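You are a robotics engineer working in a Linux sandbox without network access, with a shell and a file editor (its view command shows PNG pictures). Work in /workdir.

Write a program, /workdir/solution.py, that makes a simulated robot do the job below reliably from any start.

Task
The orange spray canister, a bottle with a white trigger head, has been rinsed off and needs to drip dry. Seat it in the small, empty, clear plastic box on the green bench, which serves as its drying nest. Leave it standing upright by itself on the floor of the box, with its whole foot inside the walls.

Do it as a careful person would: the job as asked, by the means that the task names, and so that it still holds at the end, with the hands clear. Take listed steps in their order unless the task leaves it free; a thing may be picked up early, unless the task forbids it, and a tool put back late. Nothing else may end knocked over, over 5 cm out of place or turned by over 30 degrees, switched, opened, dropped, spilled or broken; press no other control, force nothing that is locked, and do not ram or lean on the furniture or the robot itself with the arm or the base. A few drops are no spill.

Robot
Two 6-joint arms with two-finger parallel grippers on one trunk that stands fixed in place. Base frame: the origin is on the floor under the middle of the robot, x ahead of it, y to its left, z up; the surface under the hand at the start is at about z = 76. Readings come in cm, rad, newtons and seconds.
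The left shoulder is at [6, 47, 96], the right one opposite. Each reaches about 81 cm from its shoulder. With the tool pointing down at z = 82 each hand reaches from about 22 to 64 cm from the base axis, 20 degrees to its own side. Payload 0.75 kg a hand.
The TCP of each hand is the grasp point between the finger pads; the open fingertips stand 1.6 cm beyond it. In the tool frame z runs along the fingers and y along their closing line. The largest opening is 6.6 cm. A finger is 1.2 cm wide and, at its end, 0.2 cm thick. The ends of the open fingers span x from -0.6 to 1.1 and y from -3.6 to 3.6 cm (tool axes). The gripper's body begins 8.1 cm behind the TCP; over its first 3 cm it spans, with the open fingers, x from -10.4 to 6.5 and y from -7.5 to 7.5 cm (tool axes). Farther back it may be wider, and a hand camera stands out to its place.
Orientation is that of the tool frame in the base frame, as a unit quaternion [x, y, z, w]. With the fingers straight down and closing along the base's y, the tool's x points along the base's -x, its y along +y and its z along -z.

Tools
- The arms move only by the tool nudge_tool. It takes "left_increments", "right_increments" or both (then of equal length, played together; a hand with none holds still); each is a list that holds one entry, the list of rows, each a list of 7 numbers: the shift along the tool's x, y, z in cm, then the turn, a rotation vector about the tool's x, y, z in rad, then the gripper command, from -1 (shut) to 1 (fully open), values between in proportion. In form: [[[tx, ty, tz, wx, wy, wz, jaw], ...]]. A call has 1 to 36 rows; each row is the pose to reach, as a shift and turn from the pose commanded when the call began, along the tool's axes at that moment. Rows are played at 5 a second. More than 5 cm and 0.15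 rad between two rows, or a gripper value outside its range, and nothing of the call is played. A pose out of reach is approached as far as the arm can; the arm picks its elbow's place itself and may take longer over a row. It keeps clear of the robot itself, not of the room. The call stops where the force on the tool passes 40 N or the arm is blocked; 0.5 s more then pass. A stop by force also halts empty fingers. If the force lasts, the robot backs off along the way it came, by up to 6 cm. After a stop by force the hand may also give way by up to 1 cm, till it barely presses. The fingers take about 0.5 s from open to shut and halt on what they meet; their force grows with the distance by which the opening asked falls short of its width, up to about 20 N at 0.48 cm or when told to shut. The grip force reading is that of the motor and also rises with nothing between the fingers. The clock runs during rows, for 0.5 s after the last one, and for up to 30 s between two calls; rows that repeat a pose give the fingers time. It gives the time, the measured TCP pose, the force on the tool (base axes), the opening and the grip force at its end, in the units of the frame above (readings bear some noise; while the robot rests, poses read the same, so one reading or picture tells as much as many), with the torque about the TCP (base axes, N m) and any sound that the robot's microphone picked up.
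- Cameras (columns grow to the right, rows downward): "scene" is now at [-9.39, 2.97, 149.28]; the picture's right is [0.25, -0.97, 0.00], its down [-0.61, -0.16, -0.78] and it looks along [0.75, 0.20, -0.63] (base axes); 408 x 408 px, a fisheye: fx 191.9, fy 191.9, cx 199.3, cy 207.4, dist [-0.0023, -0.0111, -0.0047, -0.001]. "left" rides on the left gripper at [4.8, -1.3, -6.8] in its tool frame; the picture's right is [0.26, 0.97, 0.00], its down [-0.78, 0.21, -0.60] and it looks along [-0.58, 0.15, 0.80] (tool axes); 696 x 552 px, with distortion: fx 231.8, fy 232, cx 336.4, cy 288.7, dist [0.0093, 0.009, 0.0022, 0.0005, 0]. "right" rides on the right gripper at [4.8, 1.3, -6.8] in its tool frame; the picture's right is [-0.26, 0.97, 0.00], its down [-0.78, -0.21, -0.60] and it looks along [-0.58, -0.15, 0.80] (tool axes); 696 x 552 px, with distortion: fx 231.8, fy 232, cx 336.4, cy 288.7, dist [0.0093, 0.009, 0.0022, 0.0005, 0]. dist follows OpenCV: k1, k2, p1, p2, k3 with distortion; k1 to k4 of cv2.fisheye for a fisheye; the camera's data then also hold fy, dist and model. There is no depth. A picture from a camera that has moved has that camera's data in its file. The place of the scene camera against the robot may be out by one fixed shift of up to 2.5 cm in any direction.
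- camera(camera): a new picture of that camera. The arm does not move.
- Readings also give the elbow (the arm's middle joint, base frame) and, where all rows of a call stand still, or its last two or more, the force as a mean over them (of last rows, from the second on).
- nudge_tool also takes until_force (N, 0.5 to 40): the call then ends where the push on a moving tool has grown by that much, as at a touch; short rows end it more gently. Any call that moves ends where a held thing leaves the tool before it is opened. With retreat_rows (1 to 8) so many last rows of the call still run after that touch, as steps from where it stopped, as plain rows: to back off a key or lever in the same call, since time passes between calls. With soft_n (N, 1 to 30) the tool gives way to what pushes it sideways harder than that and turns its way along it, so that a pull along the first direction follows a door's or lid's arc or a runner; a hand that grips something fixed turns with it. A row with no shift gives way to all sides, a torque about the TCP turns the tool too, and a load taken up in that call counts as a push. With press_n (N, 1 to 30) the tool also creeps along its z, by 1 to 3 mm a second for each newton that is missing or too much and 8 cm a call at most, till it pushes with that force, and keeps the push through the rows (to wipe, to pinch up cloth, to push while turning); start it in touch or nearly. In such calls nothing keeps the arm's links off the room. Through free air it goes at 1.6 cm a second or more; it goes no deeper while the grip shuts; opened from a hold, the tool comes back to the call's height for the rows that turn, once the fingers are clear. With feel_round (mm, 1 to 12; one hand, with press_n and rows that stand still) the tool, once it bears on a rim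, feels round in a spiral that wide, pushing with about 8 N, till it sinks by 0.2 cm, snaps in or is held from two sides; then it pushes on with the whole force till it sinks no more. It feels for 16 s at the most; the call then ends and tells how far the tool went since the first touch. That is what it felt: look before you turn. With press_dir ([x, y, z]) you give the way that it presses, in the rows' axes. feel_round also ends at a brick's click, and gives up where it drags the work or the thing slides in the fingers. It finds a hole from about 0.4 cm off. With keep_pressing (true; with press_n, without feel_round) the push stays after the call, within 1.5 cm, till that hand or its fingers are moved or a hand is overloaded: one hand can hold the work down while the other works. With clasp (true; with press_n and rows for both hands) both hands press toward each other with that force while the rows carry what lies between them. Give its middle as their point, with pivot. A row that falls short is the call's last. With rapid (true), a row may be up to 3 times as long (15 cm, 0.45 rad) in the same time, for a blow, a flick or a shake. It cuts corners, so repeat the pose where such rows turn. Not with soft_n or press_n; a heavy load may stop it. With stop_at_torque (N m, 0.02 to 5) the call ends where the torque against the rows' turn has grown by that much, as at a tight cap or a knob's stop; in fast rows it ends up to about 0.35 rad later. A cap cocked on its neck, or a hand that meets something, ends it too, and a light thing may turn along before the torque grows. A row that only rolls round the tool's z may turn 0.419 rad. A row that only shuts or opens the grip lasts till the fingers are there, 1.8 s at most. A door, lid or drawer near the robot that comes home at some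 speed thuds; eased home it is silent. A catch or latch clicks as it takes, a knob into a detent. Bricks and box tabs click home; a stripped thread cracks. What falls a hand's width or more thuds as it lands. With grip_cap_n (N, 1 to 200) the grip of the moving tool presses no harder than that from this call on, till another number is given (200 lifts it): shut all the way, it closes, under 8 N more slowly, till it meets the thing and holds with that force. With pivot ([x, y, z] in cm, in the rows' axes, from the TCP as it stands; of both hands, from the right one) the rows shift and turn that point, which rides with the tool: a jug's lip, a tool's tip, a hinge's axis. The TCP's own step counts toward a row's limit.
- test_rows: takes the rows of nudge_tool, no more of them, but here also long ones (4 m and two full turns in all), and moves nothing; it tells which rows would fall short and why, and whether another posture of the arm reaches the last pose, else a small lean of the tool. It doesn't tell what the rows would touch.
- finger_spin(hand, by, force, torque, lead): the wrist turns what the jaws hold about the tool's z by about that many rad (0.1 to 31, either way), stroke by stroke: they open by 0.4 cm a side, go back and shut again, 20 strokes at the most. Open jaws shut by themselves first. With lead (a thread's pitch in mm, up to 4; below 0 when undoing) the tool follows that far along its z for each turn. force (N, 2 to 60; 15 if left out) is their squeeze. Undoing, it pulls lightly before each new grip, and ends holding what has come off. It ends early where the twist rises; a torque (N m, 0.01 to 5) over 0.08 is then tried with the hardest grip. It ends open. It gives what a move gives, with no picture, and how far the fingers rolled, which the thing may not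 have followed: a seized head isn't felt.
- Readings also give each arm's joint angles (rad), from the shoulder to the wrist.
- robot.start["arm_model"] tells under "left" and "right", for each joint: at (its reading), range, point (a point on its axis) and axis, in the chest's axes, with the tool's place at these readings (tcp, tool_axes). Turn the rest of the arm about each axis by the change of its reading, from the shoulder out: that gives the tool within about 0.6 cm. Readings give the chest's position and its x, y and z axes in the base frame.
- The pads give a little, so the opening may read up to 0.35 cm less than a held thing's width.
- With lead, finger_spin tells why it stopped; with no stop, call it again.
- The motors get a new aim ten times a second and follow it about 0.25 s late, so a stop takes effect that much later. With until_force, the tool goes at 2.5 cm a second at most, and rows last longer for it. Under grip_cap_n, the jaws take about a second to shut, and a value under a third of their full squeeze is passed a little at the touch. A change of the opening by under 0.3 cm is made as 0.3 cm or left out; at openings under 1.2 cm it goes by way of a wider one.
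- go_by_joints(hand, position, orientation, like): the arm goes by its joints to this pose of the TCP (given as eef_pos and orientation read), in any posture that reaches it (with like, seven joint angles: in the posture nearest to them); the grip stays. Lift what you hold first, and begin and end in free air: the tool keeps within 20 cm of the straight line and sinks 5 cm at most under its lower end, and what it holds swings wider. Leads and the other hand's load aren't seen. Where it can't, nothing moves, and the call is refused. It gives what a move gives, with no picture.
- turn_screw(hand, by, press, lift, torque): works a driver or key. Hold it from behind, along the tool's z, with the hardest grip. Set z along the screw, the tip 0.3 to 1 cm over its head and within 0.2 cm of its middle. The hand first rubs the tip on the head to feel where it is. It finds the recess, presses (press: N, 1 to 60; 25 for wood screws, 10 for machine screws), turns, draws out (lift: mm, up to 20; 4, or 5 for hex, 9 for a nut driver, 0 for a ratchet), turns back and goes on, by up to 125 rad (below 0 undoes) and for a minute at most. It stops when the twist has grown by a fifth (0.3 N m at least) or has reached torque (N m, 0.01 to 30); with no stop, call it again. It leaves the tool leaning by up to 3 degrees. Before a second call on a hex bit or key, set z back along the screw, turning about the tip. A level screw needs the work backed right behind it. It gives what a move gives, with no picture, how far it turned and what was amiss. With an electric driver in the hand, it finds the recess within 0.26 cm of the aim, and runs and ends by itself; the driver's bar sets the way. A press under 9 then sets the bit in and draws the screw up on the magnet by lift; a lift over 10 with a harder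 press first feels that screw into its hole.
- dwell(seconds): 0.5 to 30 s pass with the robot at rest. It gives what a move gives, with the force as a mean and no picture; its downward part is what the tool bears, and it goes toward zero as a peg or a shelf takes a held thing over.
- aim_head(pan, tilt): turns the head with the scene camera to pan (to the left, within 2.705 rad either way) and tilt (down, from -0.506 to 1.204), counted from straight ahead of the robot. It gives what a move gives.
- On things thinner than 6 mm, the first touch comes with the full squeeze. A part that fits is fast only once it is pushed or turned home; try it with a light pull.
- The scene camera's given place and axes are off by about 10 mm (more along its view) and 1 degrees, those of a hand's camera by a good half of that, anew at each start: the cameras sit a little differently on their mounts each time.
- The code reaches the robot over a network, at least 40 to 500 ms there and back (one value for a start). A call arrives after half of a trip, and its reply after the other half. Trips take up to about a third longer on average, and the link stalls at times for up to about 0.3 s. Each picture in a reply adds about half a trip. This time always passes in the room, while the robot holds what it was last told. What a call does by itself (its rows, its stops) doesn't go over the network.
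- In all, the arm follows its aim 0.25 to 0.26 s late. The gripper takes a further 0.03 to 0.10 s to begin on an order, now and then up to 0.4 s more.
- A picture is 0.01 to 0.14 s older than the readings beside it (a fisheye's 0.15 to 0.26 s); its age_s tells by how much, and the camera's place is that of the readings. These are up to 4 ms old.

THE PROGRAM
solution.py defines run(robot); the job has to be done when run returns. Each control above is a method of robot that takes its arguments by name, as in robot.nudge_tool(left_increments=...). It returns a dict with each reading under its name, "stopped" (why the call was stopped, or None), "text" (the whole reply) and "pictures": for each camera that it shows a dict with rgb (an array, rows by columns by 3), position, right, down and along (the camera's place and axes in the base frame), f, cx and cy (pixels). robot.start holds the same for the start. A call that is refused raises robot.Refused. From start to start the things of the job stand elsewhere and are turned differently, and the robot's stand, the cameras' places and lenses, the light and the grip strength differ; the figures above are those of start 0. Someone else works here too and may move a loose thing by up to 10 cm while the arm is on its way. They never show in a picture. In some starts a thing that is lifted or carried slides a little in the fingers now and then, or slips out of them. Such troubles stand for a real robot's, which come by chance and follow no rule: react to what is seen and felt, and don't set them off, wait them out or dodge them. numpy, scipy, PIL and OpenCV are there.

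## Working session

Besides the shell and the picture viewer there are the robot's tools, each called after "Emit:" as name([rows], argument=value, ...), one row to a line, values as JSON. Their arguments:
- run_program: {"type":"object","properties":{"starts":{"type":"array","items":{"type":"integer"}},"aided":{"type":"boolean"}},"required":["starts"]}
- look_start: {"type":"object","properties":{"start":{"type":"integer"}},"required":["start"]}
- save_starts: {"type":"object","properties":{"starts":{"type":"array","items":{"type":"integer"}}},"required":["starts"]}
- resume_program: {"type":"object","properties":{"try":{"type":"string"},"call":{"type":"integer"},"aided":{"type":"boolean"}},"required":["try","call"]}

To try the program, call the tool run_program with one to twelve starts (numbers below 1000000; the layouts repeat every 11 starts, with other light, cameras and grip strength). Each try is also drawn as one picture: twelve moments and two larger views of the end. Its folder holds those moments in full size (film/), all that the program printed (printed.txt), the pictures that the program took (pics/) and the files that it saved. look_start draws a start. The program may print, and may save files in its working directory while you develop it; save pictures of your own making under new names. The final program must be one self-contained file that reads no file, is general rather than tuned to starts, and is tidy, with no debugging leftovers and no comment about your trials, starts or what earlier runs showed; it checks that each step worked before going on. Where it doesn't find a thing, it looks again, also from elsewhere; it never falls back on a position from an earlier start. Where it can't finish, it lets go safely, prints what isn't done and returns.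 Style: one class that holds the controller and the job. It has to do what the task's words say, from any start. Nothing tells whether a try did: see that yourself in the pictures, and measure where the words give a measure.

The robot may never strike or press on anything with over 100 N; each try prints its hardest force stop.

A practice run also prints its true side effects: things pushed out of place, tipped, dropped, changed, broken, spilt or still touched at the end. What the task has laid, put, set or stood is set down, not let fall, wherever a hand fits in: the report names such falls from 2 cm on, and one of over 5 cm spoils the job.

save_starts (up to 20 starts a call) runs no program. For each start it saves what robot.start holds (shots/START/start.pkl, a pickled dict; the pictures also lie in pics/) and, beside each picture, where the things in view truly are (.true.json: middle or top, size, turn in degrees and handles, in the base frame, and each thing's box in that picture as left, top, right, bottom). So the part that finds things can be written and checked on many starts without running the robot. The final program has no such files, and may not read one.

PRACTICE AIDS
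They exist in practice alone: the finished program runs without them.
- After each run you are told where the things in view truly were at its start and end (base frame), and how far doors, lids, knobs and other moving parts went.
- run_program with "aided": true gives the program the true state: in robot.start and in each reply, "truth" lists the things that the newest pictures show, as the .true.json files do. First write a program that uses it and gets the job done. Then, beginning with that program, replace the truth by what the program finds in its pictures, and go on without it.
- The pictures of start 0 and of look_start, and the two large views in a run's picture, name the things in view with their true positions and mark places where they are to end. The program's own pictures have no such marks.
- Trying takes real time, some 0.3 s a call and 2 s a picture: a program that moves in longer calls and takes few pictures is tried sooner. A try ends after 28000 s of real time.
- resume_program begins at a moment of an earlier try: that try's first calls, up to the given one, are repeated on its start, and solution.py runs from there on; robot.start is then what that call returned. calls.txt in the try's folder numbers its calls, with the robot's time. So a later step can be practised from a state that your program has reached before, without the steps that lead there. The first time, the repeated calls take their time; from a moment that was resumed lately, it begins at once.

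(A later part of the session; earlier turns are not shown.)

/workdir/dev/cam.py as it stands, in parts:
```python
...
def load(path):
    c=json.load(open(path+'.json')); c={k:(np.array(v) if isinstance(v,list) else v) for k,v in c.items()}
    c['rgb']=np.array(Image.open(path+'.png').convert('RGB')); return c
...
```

```bash
cd /workdir; cat dev/vision.py; cat dev/mkv.sh; cat dev/vt.py; cat dev/t2.py
```

```text
    # ------------------------------------------------------------------ pictures

    @staticmethod
    def view_of(picture, name):
        """A picture as maps of how much each pixel looks like each kind of surface."""
        rgb = cv2.GaussianBlur(picture["rgb"].astype(np.float32), (0, 0), 0.6)
        r, g, b = cv2.split(rgb + 2)
        least, most = np.minimum(np.minimum(r, g), b), np.maximum(np.maximum(r, g), b)
        green = (r < 0.6 * g) & (b < 1.05 * g) & (b > 0.6 * g) & (g > 50)
        level, pale = (np.median(g[green]), np.median((r / g)[green])) if green.sum() > 500 else (130.0, 0.25)
        hue = (g - b) / np.maximum(r - b, 1)
        orange = ramp((r - b) / r, 0.28, 0.55) * ramp(r - g, 5, 25) * ramp(hue, 0.1, 0.25) * ramp(r, 35, 60)
        white = ramp(least / most, 0.6, 0.8) * ramp(least / level, 0.6, 1.0)
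        milk = ramp(r / g, pale + 0.06, pale + 0.3) * ramp(r / g, 1.15, 1.0) * ramp(g / level, 0.45, 0.65)
        dark = ramp(most / level, 0.85, 0.5)
        width = 5 if name == "scene" else 13
        rim = ramp(cv2.morphologyEx(least, cv2.MORPH_TOPHAT, np.ones((width, width), np.uint8)) / level, 0.03, 0.2)
        u, _, v = np.linalg.svd(np.column_stack([picture["right"], picture["down"], picture["along"]]))
        return dict(name=name, picture=picture, pose=(np.array(picture["position"], float), u @ v),
                    grain=1.0 if name == "scene" else 2.0,
                    maps=np.array([orange, white, milk, dark, rim], np.float32),
                    tones=np.array([r - (g + b) / 2, least, r - g, -most, least], np.float32))

    @staticmethod
    def project(view, points):
        """Pixels of points that are given in the camera's frame."""
        lens = view["picture"]
        k = lens["dist"]
        x, y, z = np.moveaxis(points, -1, 0)
        if lens["model"] == "fisheye":
            r = np.hypot(x, y) + 1e-9
            t = np.arctan2(r, z)
            t2 = t * t
            scale = t * (1 + t2 * (k[0] + t2 * (k[1] + t2 * (k[2] + t2 * k[3])))) / r
            u, v = x * scale, y * scale
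        else:
            z = np.maximum(z, 0.3)
            x, y = x / z, y / z
            r2 = x * x + y * y
            scale = 1 + r2 * (k[0] + r2 * (k[1] + r2 * k[4]))
            u = x * scale + 2 * k[2] * x * y + k[3] * (r2 + 2 * x * x)
            v = y * scale + 2 * k[3] * x * y + k[2] * (r2 + 2 * y * y)
        return np.stack([lens["f"] * u + lens["cx"], lens["fy"] * v + lens["cy"]], -1)

    @staticmethod
    def in_frame(view, pixels, margin=0):
        height, width = view["maps"].shape[1:]
        return np.all((pixels >= margin) & (pixels <= np.array([width, height]) - 1 - margin), -1)

    def read(self, view, layers, kinds, pixels):
        """The value of each kind's layer at the pixels (rows, columns, 2), and zero outside the picture."""
        stack = view[layers]
        inside = self.in_frame(view, pixels)
        u = np.where(inside, pixels[..., 0], -9).astype(np.float32)
        v = np.where(inside, pixels[..., 1] + kinds * stack.shape[1], -9).astype(np.float32)
        return cv2.remap(stack.reshape(-1, stack.shape[2]), u, v, cv2.INTER_LINEAR)

    # ------------------------------------------------------------------ outlines

    def hulls(self, view, shape, seen):
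        """The convex parts of a shape as the camera sees them, hindmost first."""
        eye = invert(seen)[0]
        found = []
        for kind, corners in sorted(shape["parts"], key=lambda part: shape["order"](part, eye)):
            points = corners @ seen[1].T + seen[0]
            if points[:, 2].min() > 1.0:
                pixels = self.project(view, points)
                ring = cv2.convexHull(pixels.astype(np.float32), returnPoints=False)[:, 0]
                sides = np.roll(pixels[ring], -1, 0) - pixels[ring]
                found.append((kind, corners[ring], pixels[ring], sides, unit(sides[:, ::-1] * [1, -1])))
        return found

    @staticmethod
    def beyond(hull, pixels):
        """How far the pixels lie outside a hull."""
        return (pixels @ hull[4].T - (hull[2] * hull[4]).sum(1)).max(1)

    def outline(self, view, shape, seen, cover=()):
        """Points (in the shape's frame) along its visible edges, their outward normals in the picture, their kinds."""
        hulls = self.hulls(view, shape, seen)
        eye = invert(seen)[0]
        points, normals, kinds = [np.zeros((0, 3))], [np.zeros((0, 2))], [np.zeros(0, int)]
        for i, (kind, corners, pixels, sides, outward) in enumerate(hulls):
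            run = np.r_[0, np.cumsum(np.linalg.norm(sides, axis=1))]
            at = np.linspace(0, run[-1], int(np.clip(run[-1] / (2.5 * view["grain"]), 6, 90)), endpoint=False)
            side = np.searchsorted(run, at, "right") - 1
            share = ((at - run[side]) / (run[side + 1] - run[side] + 1e-9))[:, None]
            point = corners[side] * (1 - share) + np.roll(corners, -1, 0)[side] * share
            probe = pixels[side] + sides[side] * share + outward[side] * view["grain"]
            keep = ~shape["blank"](point)
            for j, hull in enumerate(hulls):
                if j > i or (j < i and hull[0] == kind):
                    keep &= self.beyond(hull, probe) > 0
            points.append(point[keep]), normals.append(outward[side][keep]), kinds.append(np.full(keep.sum(), kind))
        if "marks" in shape:
            kind, point, facing, across = shape["marks"]
            here, along, over = (self.project(view, p @ seen[1].T + seen[0]) for p in
                                 (point, point + 0.1 * np.cross(facing, across), point + 0.1 * across))
            normal = unit((along - here)[:, ::-1] * [1, -1])
            normal *= np.sign((normal * (over - here)).sum(1))[:, None]
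            keep = (unit(eye - point) * facing).sum(1) > 0.3
            for hull in hulls:
                if hull[1][:, 2].min() > point[:, 2].max() + 1 and eye[2] > 0:
                    keep &= self.beyond(hull, here) > 0
            points.append(point[keep]), normals.append(normal[keep]), kinds.append(np.full(keep.sum(), kind))
        points, normals, kinds = np.vstack(points), np.vstack(normals), np.concatenate(kinds)
        pixels = self.project(view, points @ seen[1].T + seen[0])
        keep = np.ones(len(points), bool)
        for hull in cover:
            keep &= self.beyond(hull, pixels) > 2 * view["grain"]
        return points[keep], normals[keep], kinds[keep]

    def edges(self, view, shape, seen, reach, cover=()):
        """Where the picture has each point of the outline, looking so many pixels to both sides."""
        points, normals, kinds = self.outline(view, shape, seen, cover)
        pixels = self.project(view, points @ seen[1].T + seen[0])
        keep = self.in_frame(view, pixels, 6)
        points, normals, kinds, pixels = points[keep], normals[keep], kinds[keep], pixels[keep]
        if not len(points):
            return dict(points=points, normals=normals, pixels=pixels, share=0.0, count=0)
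        step = view["grain"] / 2

        def across(layers, which, middles, count):
            offsets = np.arange(-count, count + 1)[:, None] * step
            return self.read(view, layers, which[:, None], middles[:, None] + offsets * normals[:, None])

        span = int(reach)
        runs = np.lib.stride_tricks.sliding_window_view(across("maps", kinds, pixels, span + 4), 9, 1)
        ridge = kinds == RIM
        answer = np.where(ridge[:, None], runs @ RIDGE_FILTER, runs @ STEP_FILTER)
        offsets = np.arange(-span, span + 1)
        best = np.argmax(answer * np.exp(-0.5 * (offsets / span) ** 2), 1)
        strength = answer[np.arange(len(best)), best]
        tone = across("tones", kinds, pixels + (offsets[best] * step)[:, None] * normals, 4)
        inner, outer = tone[:, :2].mean(1, keepdims=True), tone[:, -2:].mean(1, keepdims=True)
        crossing = np.clip((tone - outer) / np.maximum(inner - outer, 1), 0, 1).sum(1) - 4.5
        crest = np.maximum(tone - np.maximum(inner, outer), 0) + 1e-6
        offset = offsets[best] + np.clip(np.where(ridge, crest @ np.arange(-4, 5) / crest.sum(1), crossing), -2, 2)
        good = (strength > 0.3) & (ridge | (inner - outer > 10)[:, 0])
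        close = good & (np.abs(offset) < 2.2)
        hidden = ~close & (kinds != DARK) & (across("maps", np.full(len(kinds), DARK), pixels, 3).min(1) > 0.5)
        return dict(points=points[good], normals=normals[good], count=close.sum(),
                    pixels=(pixels + (offset * step)[:, None] * normals)[good],
                    share=close.sum() / (len(close) - 0.8 * hidden.sum() + 10))

    def likeness(self, view, shape, seen, positions, axes, cover=()):
        """How well the outline as seen at one pose fits the picture at many others (in the camera's frame)."""
        points, normals, kinds = self.outline(view, shape, seen, cover)
        if len(points) < 8:
            return np.zeros(len(positions))
        pick = np.linspace(0, len(points) - 1, min(len(points), 70)).astype(int)
        points, normals, kinds = points[pick], normals[pick], kinds[pick]
        pixels = self.project(view, points @ np.swapaxes(axes, -1, -2) + positions[:, None])
        gap = normals * max(1.5, 0.45 * view["picture"]["f"] / np.linalg.norm(seen[0] + seen[1] @ points.mean(0)))
        inner, outer = pixels - gap * (kinds != RIM)[:, None], pixels + gap * np.where(kinds == RIM, 1.6, 1)[:, None]
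        inner, outer = self.read(view, "maps", kinds, inner), self.read(view, "maps", kinds, outer)
        return (inner * (1 - 0.8 * outer)).mean(1)

    # ------------------------------------------------------------------ fitting

    def adjust(self, poses, priors, matches):
        """Least squares over the poses of things and cameras.  A match is (view, thing, edges)."""
        names = list(poses)
        slot = {name: slice(6 * i, 6 * i + 6) for i, name in enumerate(names)}
        stiffness = np.concatenate([1 / np.array(priors[name][1], float) for name in names]) ** 2
        poses = dict(poses)
        for _ in range(3):
            off = np.concatenate([np.r_[poses[n][0] - priors[n][0][0], turn_of(poses[n][1] @ priors[n][0][1].T)]
                                  for n in names])
            for name in names:
                if priors[name][1][5] > 5:
                    up = poses[name][1] @ priors[name][0][1][2]
                    off[slot[name]][3:] = np.cross(UP, up)
            normal, pull = np.diag(stiffness), stiffness * off
            for view, thing, edges in matches:
                if len(edges["points"]) < 6:
                    continue
                (eye, frame), (middle, axes) = poses[view["name"]], poses[thing]
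                world = edges["points"] @ axes.T + middle
                pixels = self.project(view, (world - eye + np.vstack([np.zeros(3), 0.01 * np.eye(3)])[:, None]) @ frame)
                miss = ((pixels - edges["pixels"]) * edges["normals"]).sum(-1)
                miss, slope = miss[0], (miss[1:] - miss[0]).T / 0.01
                rows = np.zeros((len(miss), len(off)))
                rows[:, slot[thing]] = np.c_[slope, np.cross(world - middle, slope)]
                rows[:, slot[view["name"]]] = -np.c_[slope, np.cross(world - eye, slope)]
                scale = max(0.5 * view["grain"], 1.5 * np.median(np.abs(miss)))
                weight = min(1, 40 / len(miss)) / (scale ** 2 + miss ** 2) / (1 + (miss / (3 * scale)) ** 2)
                normal, pull = normal + (rows.T * weight) @ rows, pull + (rows.T * weight) @ miss
            change = -np.linalg.solve(normal, pull)
            for name in names:
                step = change[slot[name]]
                poses[name] = poses[name][0] + step[:3], turned(step[3:]) @ poses[name][1]
        return poses

    def snap(self, view, thing, pose, spread, wobble, cover=()):
        """Draws a pose onto the edges of one picture.  Gives it as seen from the camera, and the edges."""
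        name = view["name"]
        poses = {thing: pose, name: view["pose"]}
        priors = {thing: (pose, spread), name: (view["pose"], [1e-3] * 3 + [wobble] * 3)}
        for reach in (10, 7, 5, 4):
            edges = self.edges(view, SHAPES[thing], compose(invert(poses[name]), poses[thing]), reach, cover)
            poses = self.adjust(poses, priors, [(view, thing, edges)])
        seen = compose(invert(poses[name]), poses[thing])
        return seen, self.edges(view, SHAPES[thing], seen, 4, cover)

    def lock_on(self, view, thing, pose, spread, wobble, cover=()):
        """Finds a thing near a pose in one picture, by a random search that narrows round its best guesses."""
        scale = np.r_[np.minimum(spread, [9, 9, 9, 0.4, 0.4, 0.4]), [wobble] * 3]
        eye, frame = view["pose"]
        middle = SHAPES[thing]["middle"]

        def place(guesses):
            own, swing = (Rotation.from_rotvec(guesses[:, i:i + 3]).as_matrix() for i in (3, 6))
            foot = pose[0] + pose[1] @ middle + guesses[:, :3] - own @ pose[1] @ middle
            return (swing @ (foot - eye)[..., None])[..., 0] @ frame, frame.T @ swing @ own @ pose[1]

        best = self.snap(view, thing, pose, spread, wobble, cover)
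        for width in (1.0, 1.5, 0.6, 1.0):
            if best[1]["share"] > 0.7:
                break
            guesses = np.vstack([np.zeros(9), self.dice.normal(size=(2500, 9)) * width])
            for shrink in (0.35, 0.2, 0.1, 0.0):
                positions, axes = place(guesses * scale)
                score = self.likeness(view, SHAPES[thing], (positions[0], axes[0]), positions, axes, cover)
                elite = guesses[np.argsort(0.002 * (guesses ** 2).sum(1) - score)[:25]]
                guesses = np.vstack([elite, np.repeat(elite, 40, 0) + self.dice.normal(size=(1000, 9)) * shrink])
            positions, axes = place(guesses[:1] * scale)
            tried = self.snap(view, thing, compose(view["pose"], (positions[0], axes[0])), spread, wobble, cover)
            best = max(best, tried, key=lambda fit: fit[1]["count"] * fit[1]["share"])
        return best

    def search(self, view, thing, postures, spread, cover=()):
        """Looks over the whole bench for a thing in any of the postures (height and axes)."""
        shape, back = SHAPES[thing], invert(view["pose"])
        pitch = 1.2
        grid = np.array([(x * pitch, y * pitch, 0) for x in range(-5, 6) for y in range(-5, 6)])
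        guesses = []
        for x, y in itertools.product(np.arange(24, 66, 11 * pitch), np.arange(-53, 60, 11 * pitch)):
            found = []
            for height, axes in postures:
                middles = (grid + [x, y, BENCH + height + axes[2] @ shape["middle"]]) @ back[1].T + back[0]
                likely = self.read(view, "maps", shape["parts"][0][0], self.project(view, middles)[None])[0] > 0.3
                if likely.any():
                    turn = back[1] @ axes
                    positions = middles[likely] - turn @ shape["middle"]
                    score = self.likeness(view, shape, (positions[len(positions) // 2], turn), positions, turn, cover)
                    found.append((score.max(), compose(view["pose"], (positions[score.argmax()], turn))))
            guesses += sorted(found, key=lambda guess: -guess[0])[:4]
        guesses = sorted(guesses, key=lambda guess: -guess[0])[:8]
        fits = [self.snap(view, thing, pose, spread, 0.02 if view["name"] == "scene" else 0.07, cover)
                for _, pose in guesses]
        return sorted(fits, key=lambda fit: -fit[1]["share"])
(cat head.py model.py; echo "class V:"; echo "    dice=np.random.default_rng(0)"; cat vision.py) > v.py
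from v import *
import pickle,glob,time
from mont import mont
np.set_printoptions(precision=2,suppress=True,linewidth=170)
J=V()
def truth(d):
    b=d['truth']['glue remover spray']; x=d['truth']['clear lidded box']
    R=rot_z(np.radians(b['yaw']+180))
    return dict(bottle=(np.array(b['centre'])-R@[.65,0,11.25],R),box=(np.array([*x['centre'][:2],76.]),rot_z(np.radians(x['yaw']))))
def draw(view,fits,zoom=None):
    im=view['picture']['rgb'].copy(); s=3; im=cv2.resize(im,None,fx=s,fy=s,interpolation=cv2.INTER_CUBIC); allp=[]
    for thing,(seen,e) in fits.items():
        pts,n,k=J.outline(view,SHAPES[thing],seen); px=J.project(view,pts@seen[1].T+seen[0]); allp.append(px[J.in_frame(view,px)])
        for p in px: cv2.circle(im,tuple(np.clip((p+.5)*s,-99,9999).astype(int).tolist()),2 if view['grain']>1 else 1,(255,0,255),-1)
        for p in e['pixels']: cv2.circle(im,tuple(((p+.5)*s).astype(int).tolist()),1 if view['grain']>1 else 0,(0,0,255),-1)
    allp=np.vstack(allp) if allp else []
    if len(allp):
        lo,hi=allp.min(0)*s,allp.max(0)*s; c=(lo+hi)/2; w=max((hi-lo)[0],(hi-lo)[1]*1.26)*.55+20
        M=np.array([[1,0,w-c[0]],[0,1,w/1.26-c[1]]]); im=cv2.warpAffine(im,M,(int(2*w),int(2*w/1.26)))
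    return im
from vt import *
import json
stand=[(0,rot_z(a)) for a in np.arange(16)*np.pi/8]
boxes=[(0,rot_z(a)) for a in np.arange(12)*np.pi/12]
for s in range(20):
    d=pickle.load(open(f'../shots/{s}/start.pkl','rb'))
    T=truth({'truth':{t['name']:t for t in json.load(open(f'../shots/{s}/pics/000_scene.true.json'))['things']}})
    v=J.view_of(d['pictures']['scene'],'scene'); out=f'{s:2d}'; t=time.time()
    for thing,post,per in (('bottle',stand,2*np.pi),('box',boxes,np.pi)):
        fits=J.search(v,thing,post,[2,2,.1,.01,.01,9])
        rows=[]
        for seen,e in fits:
            p=compose(v['pose'],seen); rows.append((np.linalg.norm((p[0]-T[thing][0])[:2]),abs(np.degrees(wrap(heading(p)-heading(T[thing]),per))),e['share'],e['count']))
        bad=[r[2] for r in rows if r[0]>7]; flip=[r[2] for r in rows if r[0]<=7 and r[1]>25]
        out+=f' | {thing} d {rows[0][0]:.1f} yaw {rows[0][1]:3.0f} share {rows[0][2]:.2f} n {rows[0][3]:3d} wrongyaw {max(flip,default=0):.2f} false {max(bad,default=0):.2f}'
    print(out,f'{time.time()-t:.1f}s')
```

```bash
cd /workdir; cat dev/core.py; cat dev/plan0.py; cat dev/e2.py
```

```text
import numpy as np, cv2, pickle
from scipy.spatial.transform import Rotation
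np.set_printoptions(precision=2,suppress=True,linewidth=160)
RAD=np.radians
UP=np.array([0.,0.,1.])
BENCH=76.0
HANDS=('left','right')
def unit(v):
    v=np.asarray(v,float); return v/np.linalg.norm(v,axis=-1,keepdims=True)
def turned(v):
    return cv2.Rodrigues(np.asarray(v,float))[0]
def turn_of(R):
    return Rotation.from_matrix(R).as_rotvec()
def wrap(a,period=2*np.pi):
    return (a+period/2)%period-period/2
def rot_z(a): return turned([0,0,a])
def rot_y(a): return turned([0,a,0])
def tool_axes(azimuth,tilt,roll=0.):
    return rot_z(azimuth)@rot_y(np.pi-tilt)@rot_z(roll)

HAND_BALLS=np.array([[0.3,s*y,z,r] for s in (-1,1) for y,z,r in ((3.5,1,.7),(3.9,-1.5,1.2),(4.5,-4,1.8),(5,-6.5,2.3))]
   +[[x,y,-10.1,2.] for x in (-8.4,-4,0,4.5) for y in (-5.5,0,5.5) if x>-8 or y==0]
   +[[4.8,0,-7.8,2.2],[-9,0,-12,3.],[0,0,-14,4.],[0,0,-20,4.5]])

class Core:
    def __init__(self,robot):
        self.robot=robot; self.now=robot.start
        self.arm={h:self.measure_arm(h) for h in HANDS}
        self.aim={h:self.pose(h) for h in HANDS}
        self.jaw={h:1.0 for h in HANDS}
    def measure_arm(self,hand):
        m=self.now['arm_model'][hand]; k=[0,1,3,4,5,6]
        pts=np.array(m['point'])[k]+self.now['chest position']; ax=np.array(m['axis'])[k]; at=np.array(m['at'])[k]
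        tcp=np.array(m['tcp'])+self.now['chest position']
        for i in range(5,-1,-1):
            R=turned(-unit(ax[i])*at[i])
            pts[i+1:]=(pts[i+1:]-pts[i])@R.T+pts[i]; ax[i+1:]=ax[i+1:]@R.T; tcp=R@(tcp-pts[i])+pts[i]
        upper=pts[2]-pts[1]
        return dict(shoulder=pts[1],upper=np.linalg.norm(upper),bend=np.arctan2(upper[0],upper[2]),
                    fore=np.linalg.norm(pts[4]-pts[2]),tool=np.linalg.norm(tcp-pts[4]),sign=np.sign(ax.sum(1)),range=np.array(m['range'])[k])
    def pose(self,hand):
        return np.array(self.now[hand+'_eef_pos']),Rotation.from_quat(self.now[hand+'_orientation']).as_matrix()
    def joints(self,hand):
        return np.delete(self.now[hand+'_joint angles'],2)
    def forward(self,hand,q):
        a=self.arm[hand]; q=q*a['sign']; W=rot_z(q[0])
        elbow=a['shoulder']+W@rot_y(q[1]+a['bend'])[:,2]*a['upper']
        F=W@rot_y(q[1]+q[2]); wrist=elbow+F[:,2]*a['fore']
        R=F@rot_z(q[3])@rot_y(q[4])@rot_z(q[5])
        return wrist+R[:,2]*a['tool'],R,elbow,wrist
    def inverse(self,hand,p,R):
        a=self.arm[hand]; w=p-R[:,2]*a['tool']-a['shoulder']; d=np.linalg.norm(w)
        c=(d*d-a['upper']**2-a['fore']**2)/(2*a['upper']*a['fore'])
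        if abs(c)>=1: return []
        knee=np.arccos(c); waist=np.arctan2(w[1],w[0])
        lean=np.arccos(w[2]/d)-np.arctan2(a['fore']*np.sin(knee),a['upper']+a['fore']*np.cos(knee))
        M=(rot_z(waist)@rot_y(lean+knee)).T@R
        out=[]
        for s in (1,-1):
            q=np.array([waist,lean-a['bend'],knee+a['bend'],np.arctan2(s*M[1,2],s*M[0,2]),s*np.arccos(np.clip(M[2,2],-1,1)),np.arctan2(s*M[2,1],-s*M[2,0])])*a['sign']
            if np.all(q>a['range'][:,0]+.08) and np.all(q<a['range'][:,1]-.08): out.append(q)
        return out
    def balls(self,hand,q):
        p,R,elbow,wrist=self.forward(hand,q)
        links=[a+(b-a)*t for a,b in ((self.arm[hand]['shoulder'],elbow),(elbow,wrist)) for t in (.4,.6,.8,1.)]
        return np.vstack([np.c_[HAND_BALLS[:,:3]@R.T+p,HAND_BALLS[:,3]],np.c_[links,np.full(8,4.5)]])
    def clearance(self,hand,q,things):
        b=self.balls(hand,q); c,r=b[:,:3],b[:,3]
        gap=np.minimum(c[:,2]-BENCH,np.hypot(np.maximum(c[:,0]-20.5,0),np.maximum(c[:,2]-84,0)))
        if len(things): gap=np.minimum(gap,(np.linalg.norm(c[:,None]-things[None,:,:3],axis=2)-things[:,3]).min(1))
        n=len(HAND_BALLS)
        s=self.arm[hand]['shoulder']
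        own=np.array([[*s+[0,0,-8],10],[*s,7],*b[n:n+4]])
        gap[:n]=np.minimum(gap[:n],(np.linalg.norm(c[:n,None]-own[None,:,:3],axis=2)-own[:,3]).min(1))
        return (gap-r).min()
    def route(self,hand,goal,things,need=2.5):
        """joint waypoints"""
        q0=self.joints(hand)
        things=np.vstack([things,self.balls(self.other(hand),self.joints(self.other(hand)))])
        ends=[self.clearance(hand,q,things) for q in (q0,goal)]
        def free(a,b):
            n=int(np.abs(b-a).max()/.06)+2
            for t in np.linspace(0,1,n)[1:]:
                q=a+(b-a)*t
                least=min(need,ends[0]-.3+8*np.abs(q-q0).max(),ends[1]-.3+8*np.abs(q-goal).max())
                if self.clearance(hand,q,things)<least: return False
            return True
        if free(q0,goal): return [goal]
        def raised(q,by):
            return np.clip(q+[0,-by,0,0,0,0],*(self.arm[hand]['range']+[.1,-.1]).T)
        for by in (.2,.4,.6,.9):
            for way in ([raised((q0+goal)/2,by)],[raised(q0,by)],[raised(goal,by)],[raised(q0,by),raised(goal,by)]):
                full=[q0,*way,goal]
                if all(free(a,b) for a,b in zip(full,full[1:])): return full[1:]
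        return None
    def other(self,hand): return HANDS[hand=='left']
    def travel(self,hand,goal,things):
        way=self.route(hand,goal,things)
        if way is None: print('no route'); return False
        for q in way:
            p,R=self.forward(hand,q)[:2]
            try:
                self.now=self.robot.go_by_joints(hand=hand,position=p.tolist(),orientation=Rotation.from_matrix(R).as_quat().tolist(),like=np.insert(q,2,0.).tolist())
            except self.robot.Refused as e:
                print('refused',e); return False
            self.aim[hand]=self.pose(hand) if self.now['stopped'] else (p,R)
            print('travel',hand,p,self.pose(hand)[0]-p,q,self.joints(hand)-q,self.now['stopped'],self.now['t'])
            if self.now['stopped']: return False
        return True
    @staticmethod
    def between(a,b,step,turn_step=.1):
        w=turn_of(b[1]@a[1].T); n=int(max(np.linalg.norm(b[0]-a[0])/step,np.linalg.norm(w)/turn_step))+1
        return [(a[0]+(b[0]-a[0])*t,turned(w*t)@a[1]) for t in np.arange(1,n+1)/n]
    def play(self,hand,poses,jaw=None,**options):
        if jaw is not None: self.jaw[hand]=jaw
        for i in range(0,len(poses),36):
            p0,R0=self.aim[hand]; part=poses[i:i+36]
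            rows=[[*(R0.T@(p-p0)).tolist(),*turn_of(R0.T@R).tolist(),self.jaw[hand]] for p,R in part]
            self.now=self.robot.nudge_tool(**{hand+'_increments':[rows]},**options)
            self.aim[hand]=self.pose(hand) if self.now['stopped'] else part[-1]
            p,R=self.pose(hand)
            print(' play',hand,len(rows),p,'off',p-part[-1][0],np.degrees(turn_of(R@part[-1][1].T)),'F',self.now[hand+'_contact_force'],'w',self.now[hand+'_gripper_width'],self.now[hand+'_finger_force'],self.now['stopped'],self.now['t'], [k for k in self.now if 'sound' in k and self.now[k]])
            if self.now['stopped']: return False
        return True
    def shift(self,hand,by=(0,0,0),turn=(0,0,0),step=2.,**options):
        p,R=self.aim[hand]
        return self.play(hand,self.between((p,R),(p+by,turned(turn)@R),step),**options)
    def settle(self,hand,p,R,tolerance=.3,tries=3,step=2.):
        for _ in range(tries):
            at,axes=self.pose(hand); w=turn_of(R@axes.T)
            if np.linalg.norm(p-at)<tolerance and np.linalg.norm(w)<.03: break
            if not self.shift(hand,p-at,w,step): return False
        return True
    def follow(self,hand,q,poses):
        out=[]
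        for p,R in poses:
            near=[s for s in self.inverse(hand,p,R) if np.abs(s-q).max()<.55]
            if not near: return None
            q=near[0]; out.append(q)
        return out
    def strain(self,hand,qs):
        qs=np.array(qs); a=self.arm[hand]
        room=np.minimum(qs-a['range'][:,0],a['range'][:,1]-qs).min()
        return 3*max(0,.35-room)/.35+3*max(0,.5-np.abs(qs[:,4]).min())/.3+3*max(0,.85-(qs[:,2]-a['bend']).min())/.35
class Plan0(Core):
    def plan(self,xy,yaw,box,box_yaw,tilts=(0,15,30,45,60,75,85),rolls=(0,np.pi),hands=HANDS):
        best=[]
        for hand in hands:
          for tilt in tilts:
            for back in (0,np.pi):
              for roll in rolls:
                R=tool_axes(yaw+back,RAD(tilt),roll); p=np.array([*xy,BENCH+20.6])
                for q in self.inverse(hand,p-R[:,2]*8,R):
                    a=self.follow(hand,q,self.between((p-R[:,2]*8,R),(p,R),2)+self.between((p,R),(p+UP*9,R),2))
                    if a is None: continue
                    for turn in wrap(box_yaw-yaw+np.array([0,np.pi])):
                        R2=rot_z(turn)@R; p2=np.array([*box,BENCH+21])
                        b=self.follow(hand,a[-1],self.between((p+UP*9,R),(p2+UP*9,R2),2)+self.between((p2+UP*9,R2),(p2,R2),2)+self.between((p2,R2),(p2-R2[:,2]*8,R2),2))
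                        if b is None: continue
                        best.append((self.strain(hand,[q]+a+b)+tilt/60+abs(turn)/4+(roll==0)*.2,hand,tilt,back,roll,turn,q))
        return sorted(best,key=lambda t:t[0])
class E2(Plan0):
    n=0
    def shot(self,cams,tag):
        out={'tag':tag,'pictures':{},'truth':{}}
        for c in cams:
            r=self.robot.camera(camera=c); out['pictures'][c]=r['pictures'][c]
            for t in r['truth']:
                if 'glue' in t['name'] or 'clear lidded' in t['name']: out['truth'][t['name']]=t
        out['now']={k:v for k,v in self.now.items() if k.startswith(HANDS)}
        self.T.update(out['truth']); out['truth']=dict(self.T)
        pickle.dump(out,open(f'shot_{self.n:02d}_{tag}.pkl','wb')); self.n+=1
        b=self.T['glue remover spray']; x=self.T['clear lidded box']
        print('TRUTH',tag,b['centre'],b['yaw'],b['tilt'],b['foot_top_z'],'box',x['centre'],x['yaw'])
    def bottle(self):
        b=self.T['glue remover spray']; yaw=RAD(b['yaw']+180); h=np.array([np.cos(yaw),np.sin(yaw),0])
        return np.array(b['centre'])-h*0.6,yaw
    def things(self):
        c,yaw=self.bottle(); h=np.array([np.cos(yaw),np.sin(yaw),0]); x=np.array(self.T['clear lidded box']['centre'])
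        return np.array([[*c+UP*z,r] for z,r in ((-7,4.5),(-2,4.5),(3,3))]+[[*c+UP*9.8+h*s,2] for s in (-2.5,0,2.5,4.5)]+[[*x+[0,y,-1],5.5] for y in (-4,0,4)])
    def watch(self,hand,target,azimuth,dists=(26,23,30),elevs=(30,40),sides=(0,.25,-.25,.5,-.5)):
        for side in sides:
          for dist in dists:
            for el in elevs:
              for roll in (np.pi/2,-np.pi/2):
                V=tool_axes(azimuth+side,RAD(90-el),roll); R=V@rot_y(.14); p=target-V[:,2]*dist-R@[4.8,0,-6.8]
                for q in sorted(self.inverse(hand,p,R),key=lambda q:np.abs(q-self.joints(hand)).sum()):
                    if self.clearance(hand,q,self.things())>3 and self.route(hand,q,self.things()):
                        print('watch',side,dist,el,roll)
                        return self.travel(hand,q,self.things())
        print('no watch')
    def run(self):
        self.T={}
        self.robot.aim_head(pan=0.2,tilt=0.95)
        self.shot(['scene'],'start')
        x=np.array(self.T['clear lidded box']['centre'])
        self.shift('left',UP*max(0,106-self.pose('left')[0][2]))
        self.watch('right',self.bottle()[0]+UP*1,RAD(90),dists=(24,28),elevs=(20,30))
        self.shot(['scene','right'],'model')
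        self.watch('right',x+UP*7,RAD(90),dists=(30,27,33))
        self.shot(['scene'],'start')
        for k in range(3):
            c,yaw=self.bottle(); x=np.array(self.T['clear lidded box']['centre'])
            plan=self.plan(c[:2],yaw,x[:2],RAD(self.T['clear lidded box']['yaw']),hands=('left',))[0]
            print(plan)
            _,hand,tilt,back,roll,turn,q=plan
            self.travel(hand,q,self.things())
            self.shot(['scene','left','right'],'pre')
            if np.linalg.norm(self.bottle()[0]-c)<1: break
        c,yaw=self.bottle()
        R=tool_axes(yaw+back,RAD(tilt),roll); p=np.array([*c[:2],BENCH+20.8])
        self.settle(hand,p-R[:,2]*8,R)
        self.shift(hand,R[:,2]*8,step=1.5); self.settle(hand,p,R)
        self.shot(['scene','left'],'at')
        self.play(hand,[self.aim[hand]]*5,jaw=-1.)
        self.shot(['scene','left'],'shut')
        self.shift(hand,UP*9.5,step=1.)
        self.shot(['scene','left','right'],'lifted')
        x=np.array(self.T['clear lidded box']['centre'])
        R2=rot_z(turn)@R; p2=np.array([*x[:2],BENCH+20.8+8.5])
        at,ax=self.pose(hand)
        self.shift(hand,p2-at,turn_of(R2@ax.T),step=1.5)
        self.shot(['scene','left','right'],'over')
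        if self.now['left_gripper_width']<1: print('LOST'); return
        for k in range(2):
            b=self.T['glue remover spray']; x=np.array(self.T['clear lidded box']['centre'])
            self.shift(hand,[x[0]-b['centre'][0],x[1]-b['centre'][1],83.5-b['foot_top_z'][0]])
            self.shot(['scene'],'fix')
        self.shift(hand,-UP*4,step=.7)
        self.shot(['scene','left','right'],'in')
        self.shift(hand,-UP*(self.T['glue remover spray']['foot_top_z'][0]-76.4+.5),step=.5)
        self.shot(['scene','right'],'down')
        self.play(hand,[self.aim[hand]]*4,jaw=1.)
        self.shift(hand,-self.pose(hand)[1][:,2]*9)
        self.shot(['scene','left','right'],'end')
def run(robot):
    import sys; sys.stdout=open('log.txt','w',buffering=1)
    E2(robot).run()
```

```bash
cd /workdir; ls runs runs/004_start8; cat dev/t1.py dev/mont.py; cat runs/004_start8/log.txt | cut -c1-220; python3 - <<'E'
import pickle
d=pickle.load(open('shots/4/start.pkl','rb'))
print([k for k in d]); print(d['text'][:1500] if 'text' in d else '')
E
```

```text
runs:
002_start6
003_start0
004_start1
004_start2
004_start3
004_start4
004_start5
004_start7
004_start8
004_start9

runs/004_start8:
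calls.txt
film
film.png
log.txt
pics
printed.txt
shot_00_start.pkl
shot_01_model.pkl
shot_02_start.pkl
shot_03_pre.pkl
shot_04_at.pkl
shot_05_shut.pkl
shot_06_lifted.pkl
shot_07_over.pkl
shot_08_fix.pkl
shot_09_fix.pkl
shot_10_in.pkl
shot_11_down.pkl
shot_12_end.pkl
solution.py
from vt import *
items=[]
for s,tag,c in [(9,'model','right'),(2,'pre','right'),(2,'pre','scene'),(1,'pre','left'),(7,'pre','left'),(8,'pre','left'),(3,'over','right'),(4,'in','right'),(7,'in','scene')]:
    d=pickle.load(open(sorted(glob.glob(f'../runs/004_start{s}/shot_*_{tag}.pkl'))[-1],'rb')); T=truth(d)
    t=time.time(); v=J.view_of(d['pictures'][c],c); w=.02 if c=='scene' else .07
    f={}
    f['bottle']=J.lock_on(v,'bottle',T['bottle'],[1.5,1.5,1,.1,.1,.15],w)
    f['box']=J.lock_on(v,'box',T['box'],[1.5,1.5,1,.02,.02,.1],w,J.hulls(v,SHAPES['bottle'],f['bottle'][0]))
    print(s,tag,c,[(k,round(e['share'],2),e['count']) for k,(_,e) in f.items()],time.time()-t)
    items.append((f'{s} {tag}',draw(v,{k:x for k,x in f.items() if x[1]['share']>.3})))
mont(items,size=(522,414))
import sys,glob,pickle
from PIL import Image, ImageDraw
def mont(items,out='/workdir/pics/m.png',cols=3,size=(696,552)):
    W=Image.new('RGB',(size[0]*cols,size[1]*((len(items)+cols-1)//cols)))
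    for i,(n,a) in enumerate(items):
        im=Image.fromarray(a) if not isinstance(a,Image.Image) else a
        if im.size==(408,408): im=im.crop((88,100,320,284))
        im=im.resize(size,Image.LANCZOS); ImageDraw.Draw(im).text((4,4),n,fill=(255,255,0))
        W.paste(im,((i%cols)*size[0],(i//cols)*size[1]))
    W.save(out)
if __name__=='__main__':
    d=sys.argv[1]; items=[]
    for a in sys.argv[2:]:
        tag,c=a.split(':'); f=sorted(glob.glob(f'{d}/shot_*{tag}*.pkl'))[-1]
        items.append((a,pickle.load(open(f,'rb'))['pictures'][c]['rgb']))
    mont(items,size=(580,460))
TRUTH start [29.5, 31.9, 87.2] 48.0 0 [76.0, 98.5] box [33.0, 0.0, 79.0] -90.0
 play left 2 [ 33.81  37.63 105.48] off [-0.09  0.07 -0.52] [0.34 0.92 0.  ] F [-4.9, 0.2, -9.7] w 6.6 0.0 None 2.5 []
watch 0 24 20 1.5707963267948966
travel right [33.71 16.75 93.88] [-0.33 -0.09 -3.  ] [ 0.98  0.85  1.09  1.46  0.69 -0.11] [ 0.    0.04 -0.   -0.01  0.    0.01] None 4.9
TRUTH model [29.5, 31.9, 87.2] 48.0 0 [76.0, 98.5] box [33.0, 0.0, 79.0] -90.0
watch 0 30 30 1.5707963267948966
travel right [ 36.8  -19.57  97.3 ] [ 0.09  0.11 -1.35] [ 0.3   0.16  2.03  1.2   1.18 -0.43] [ 0.01  0.04 -0.   -0.   -0.    0.  ] None 7.0
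TRUTH start [29.5, 31.9, 87.2] 48.0 0 [76.0, 98.5] box [33.0, 0.0, 79.0] -90.0
(np.float64(0.6832595714594045), 'left', 30, 0, 3.141592653589793, np.float64(0.7330382858376181), array([ 0.13, -0.06,  1.82,  0.43,  1.69,  0.95]))
travel left [ 32.58  35.32 103.53] [ 0.1   0.   -0.05] [ 0.13 -0.06  1.82  0.43  1.69  0.95] [ 0.    0.   -0.01 -0.01 -0.   -0.01] None 8.5
TRUTH pre [29.5, 31.9, 87.2] 48.0 0 [76.0, 98.5] box [33.0, 0.0, 79.0] -90.0
 play left 6 [29.96 32.38 96.63] off [0.06 0.03 0.03] [ 0.26  0.04 -0.07] F [2.4, -0.2, 5.5] w 6.6 0.1 None 10.6 []
TRUTH at [29.5, 31.9, 87.2] 48.0 0 [76.0, 98.5] box [33.0, 0.0, 79.0] -90.0
 play left 5 [29.9  32.29 96.62] off [-0.   -0.06  0.02] [0.15 0.03 0.  ] F [2.4, 1.3, 7.6] w 2.43 33.1 None 12.8 []
TRUTH shut [29.5, 31.9, 87.2] 48.0 0 [76.0, 98.5] box [33.0, 0.0, 79.0] -90.0
 play left 10 [ 29.92  32.55 104.52] off [ 0.02  0.2  -1.58] [ 1.44  2.52 -0.26] F [-0.4, -1.1, -15.6] w 2.4 33.0 None 15.6 []
TRUTH lifted [29.2, 32.3, 93.1] 50.0 2 [81.8, 104.5] box [33.0, 0.0, 79.0] -90.0
 play left 22 [ 32.99   0.2  105.09] off [ 0.01  0.4  -1.79] [ 1.9   1.34 -0.14] F [-12.3, 18.6, -13.6] w 2.4 33.4 None 20.9 []
TRUTH over [33.7, 0.0, 93.6] 93.0 4 [82.0, 105.2] box [33.0, 0.0, 79.0] -90.0
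 play left 1 [ 32.52  -0.03 106.08] off [ 0.24  0.17 -2.3 ] [2.39 1.41 0.11] F [-10.4, 16.1, -16.1] w 2.4 33.0 None 21.9 []
TRUTH fix [33.0, 0.0, 94.6] 93.0 4 [83.0, 106.2] box [33.0, 0.0, 79.0] -90.0
 play left 1 [ 32.49  -0.01 106.54] off [ 0.21  0.19 -2.34] [2.47 1.48 0.09] F [-9.7, 16.4, -16.1] w 2.4 32.7 None 22.8 []
TRUTH fix [32.6, -0.3, 94.8] 93.0 2 [83.4, 106.2] box [33.0, 0.0, 79.0] -90.0
 play left 6 [ 32.53  -0.06 102.85] off [ 0.25  0.14 -2.03] [ 2.47  1.29 -0.02] F [9.0, -12.2, 1.9] w 2.37 32.8 None 24.7 []
TRUTH in [32.7, -0.3, 91.1] 93.0 2 [79.7, 102.5] box [33.0, 0.0, 79.0] -90.0
 play left 8 [32.38 -0.01 99.62] off [ 0.1   0.19 -1.46] [ 1.98  0.95 -0.03] F [5.3, -7.4, 1.6] w 2.37 33.1 None 27.2 []
TRUTH down [32.5, -0.4, 87.9] 93.0 2 [76.5, 99.3] box [33.0, 0.0, 79.0] -90.0
 play left 4 [32.34 -0.05 99.61] off [ 0.06  0.15 -1.47] [ 1.88  1.21 -0.02] F [2.7, -1.3, 0.8] w 6.6 0.1 None 29.0 []
 play left 5 [ 31.93   3.57 106.43] off [-0.11 -0.38 -2.63] [ 2.5   1.89 -0.27] F [-1.0, 0.5, -9.8] w 6.6 0.2 None 30.5 []
TRUTH end [32.6, 0.0, 87.6] 93.0 0 [76.4, 98.9] box [33.0, 0.0, 79.0] -90.0
['stopped', 'text', 't', 'left_eef_pos', 'left_orientation', 'left_contact_force', 'left_torque', 'left_gripper_width', 'left_finger_force', 'left_joint angles', 'left_elbow', 'right_eef_pos', 'right_orientation', 'right_contact_force', 'right_torque', 'right_gripper_width', 'right_finger_force', 'right_joint angles', 'right_elbow', 'chest position', 'chest axes', 'head pan, tilt', 'pictures', 'arm_model']
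t: 0.0
left_eef_pos: [39.06, 34.44, 99.04]
left_orientation: [0.0, 1.0, 0.001, -0.003]
left_contact_force: [-1.4, -0.1, -0.1]
left_torque: [0.0, 0.01, 0.03]
left_gripper_width: 6.6
left_finger_force: 0.0
left_joint angles: [0.361, 0.012, 0.0, 1.791, 0.002, 1.346, 0.36]
left_elbow: [11.9, 44.8, 125.88]
right_eef_pos: [29.0, -0.92, 106.66]
right_orientation: [-0.001, 1.0, -0.006, -0.003]
right_contact_force: [-1.1, -3.0, -1.9]
right_torque: [0.11, -0.11, 0.01]
right_gripper_width: 6.6
right_finger_force: 0.0
right_joint angles: [1.108, 0.726, 0.0, 0.429, 0.0, 2.002, 1.105]
right_elbow: [16.91, -25.19, 114.51]
chest position: [-0.0, 0.03, 96.0]
chest axes: [[1.0, 0.0, 0.0], [0.0, 1.0, 0.0], [0.0, 0.0, 1.0]]
head pan, tilt: [0.002, 1.201]
```

View /workdir/shots/4/pics/000_scene.png

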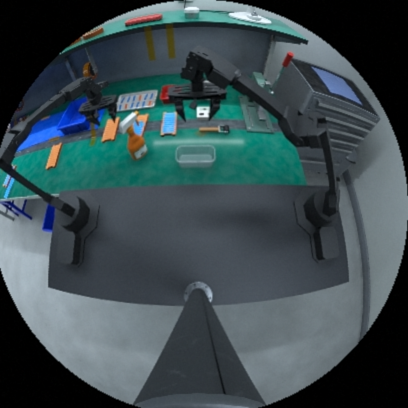

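View /workdir/runs/004_start8/film.png

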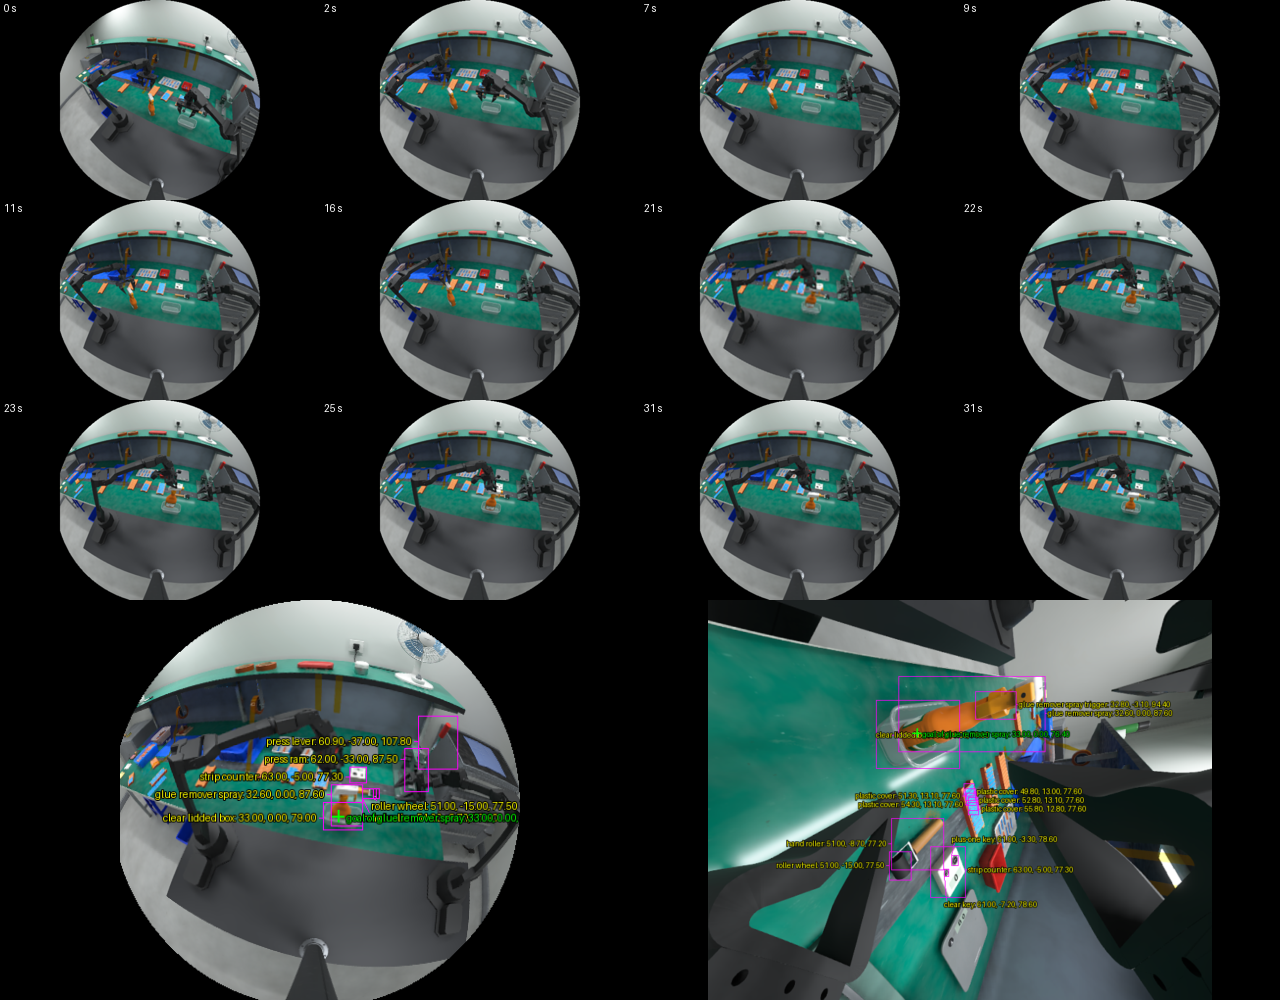

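```bash
cd /workdir/dev; python3 t1.py; cat ../runs/004_start8/printed.txt; cat ../runs/004_start8/calls.txt | head -20
```

```text
9 model right [('bottle', np.float64(0.67), np.int64(211)), ('box', np.float64(0.48), np.int64(10))] 0.6093952655792236
2 pre right [('bottle', np.float64(0.65), np.int64(112)), ('box', np.float64(0.75), np.int64(97))] 0.39914584159851074
2 pre scene [('bottle', np.float64(0.75), np.int64(96)), ('box', np.float64(0.71), np.int64(77))] 0.04228019714355469
1 pre left [('bottle', np.float64(0.64), np.int64(120)), ('box', np.float64(0.33), np.int64(11))] 0.595329999923706
7 pre left [('bottle', np.float64(0.77), np.int64(170)), ('box', np.float64(0.88), np.int64(123))] 0.06403183937072754
8 pre left [('bottle', np.float64(0.92), np.int64(134)), ('box', np.float64(0.75), np.int64(30))] 0.04980587959289551
3 over right [('bottle', np.float64(0.48), np.int64(128)), ('box', np.float64(0.8), np.int64(82))] 0.45428991317749023
4 in right [('bottle', np.float64(0.72), np.int64(155)), ('box', np.float64(0.77), np.int64(86))] 0.05465126037597656
7 in scene [('bottle', np.float64(0.44), np.int64(64)), ('box', np.float64(0.82), np.int64(67))] 0.3620166778564453
1 1.4 s aim_head
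2 1.5 s camera
3 2.5 s nudge_tool
4 4.9 s go_by_joints
5 5.0 s camera
6 5.1 s camera
7 7.0 s go_by_joints
8 7.0 s camera
9 8.5 s go_by_joints
10 8.6 s camera
11 8.7 s camera
12 8.8 s camera
13 10.6 s nudge_tool
14 10.7 s camera
15 10.8 s camera
16 12.8 s nudge_tool
17 12.9 s camera
18 13.0 s camera
19 15.6 s nudge_tool
20 15.6 s camera
```

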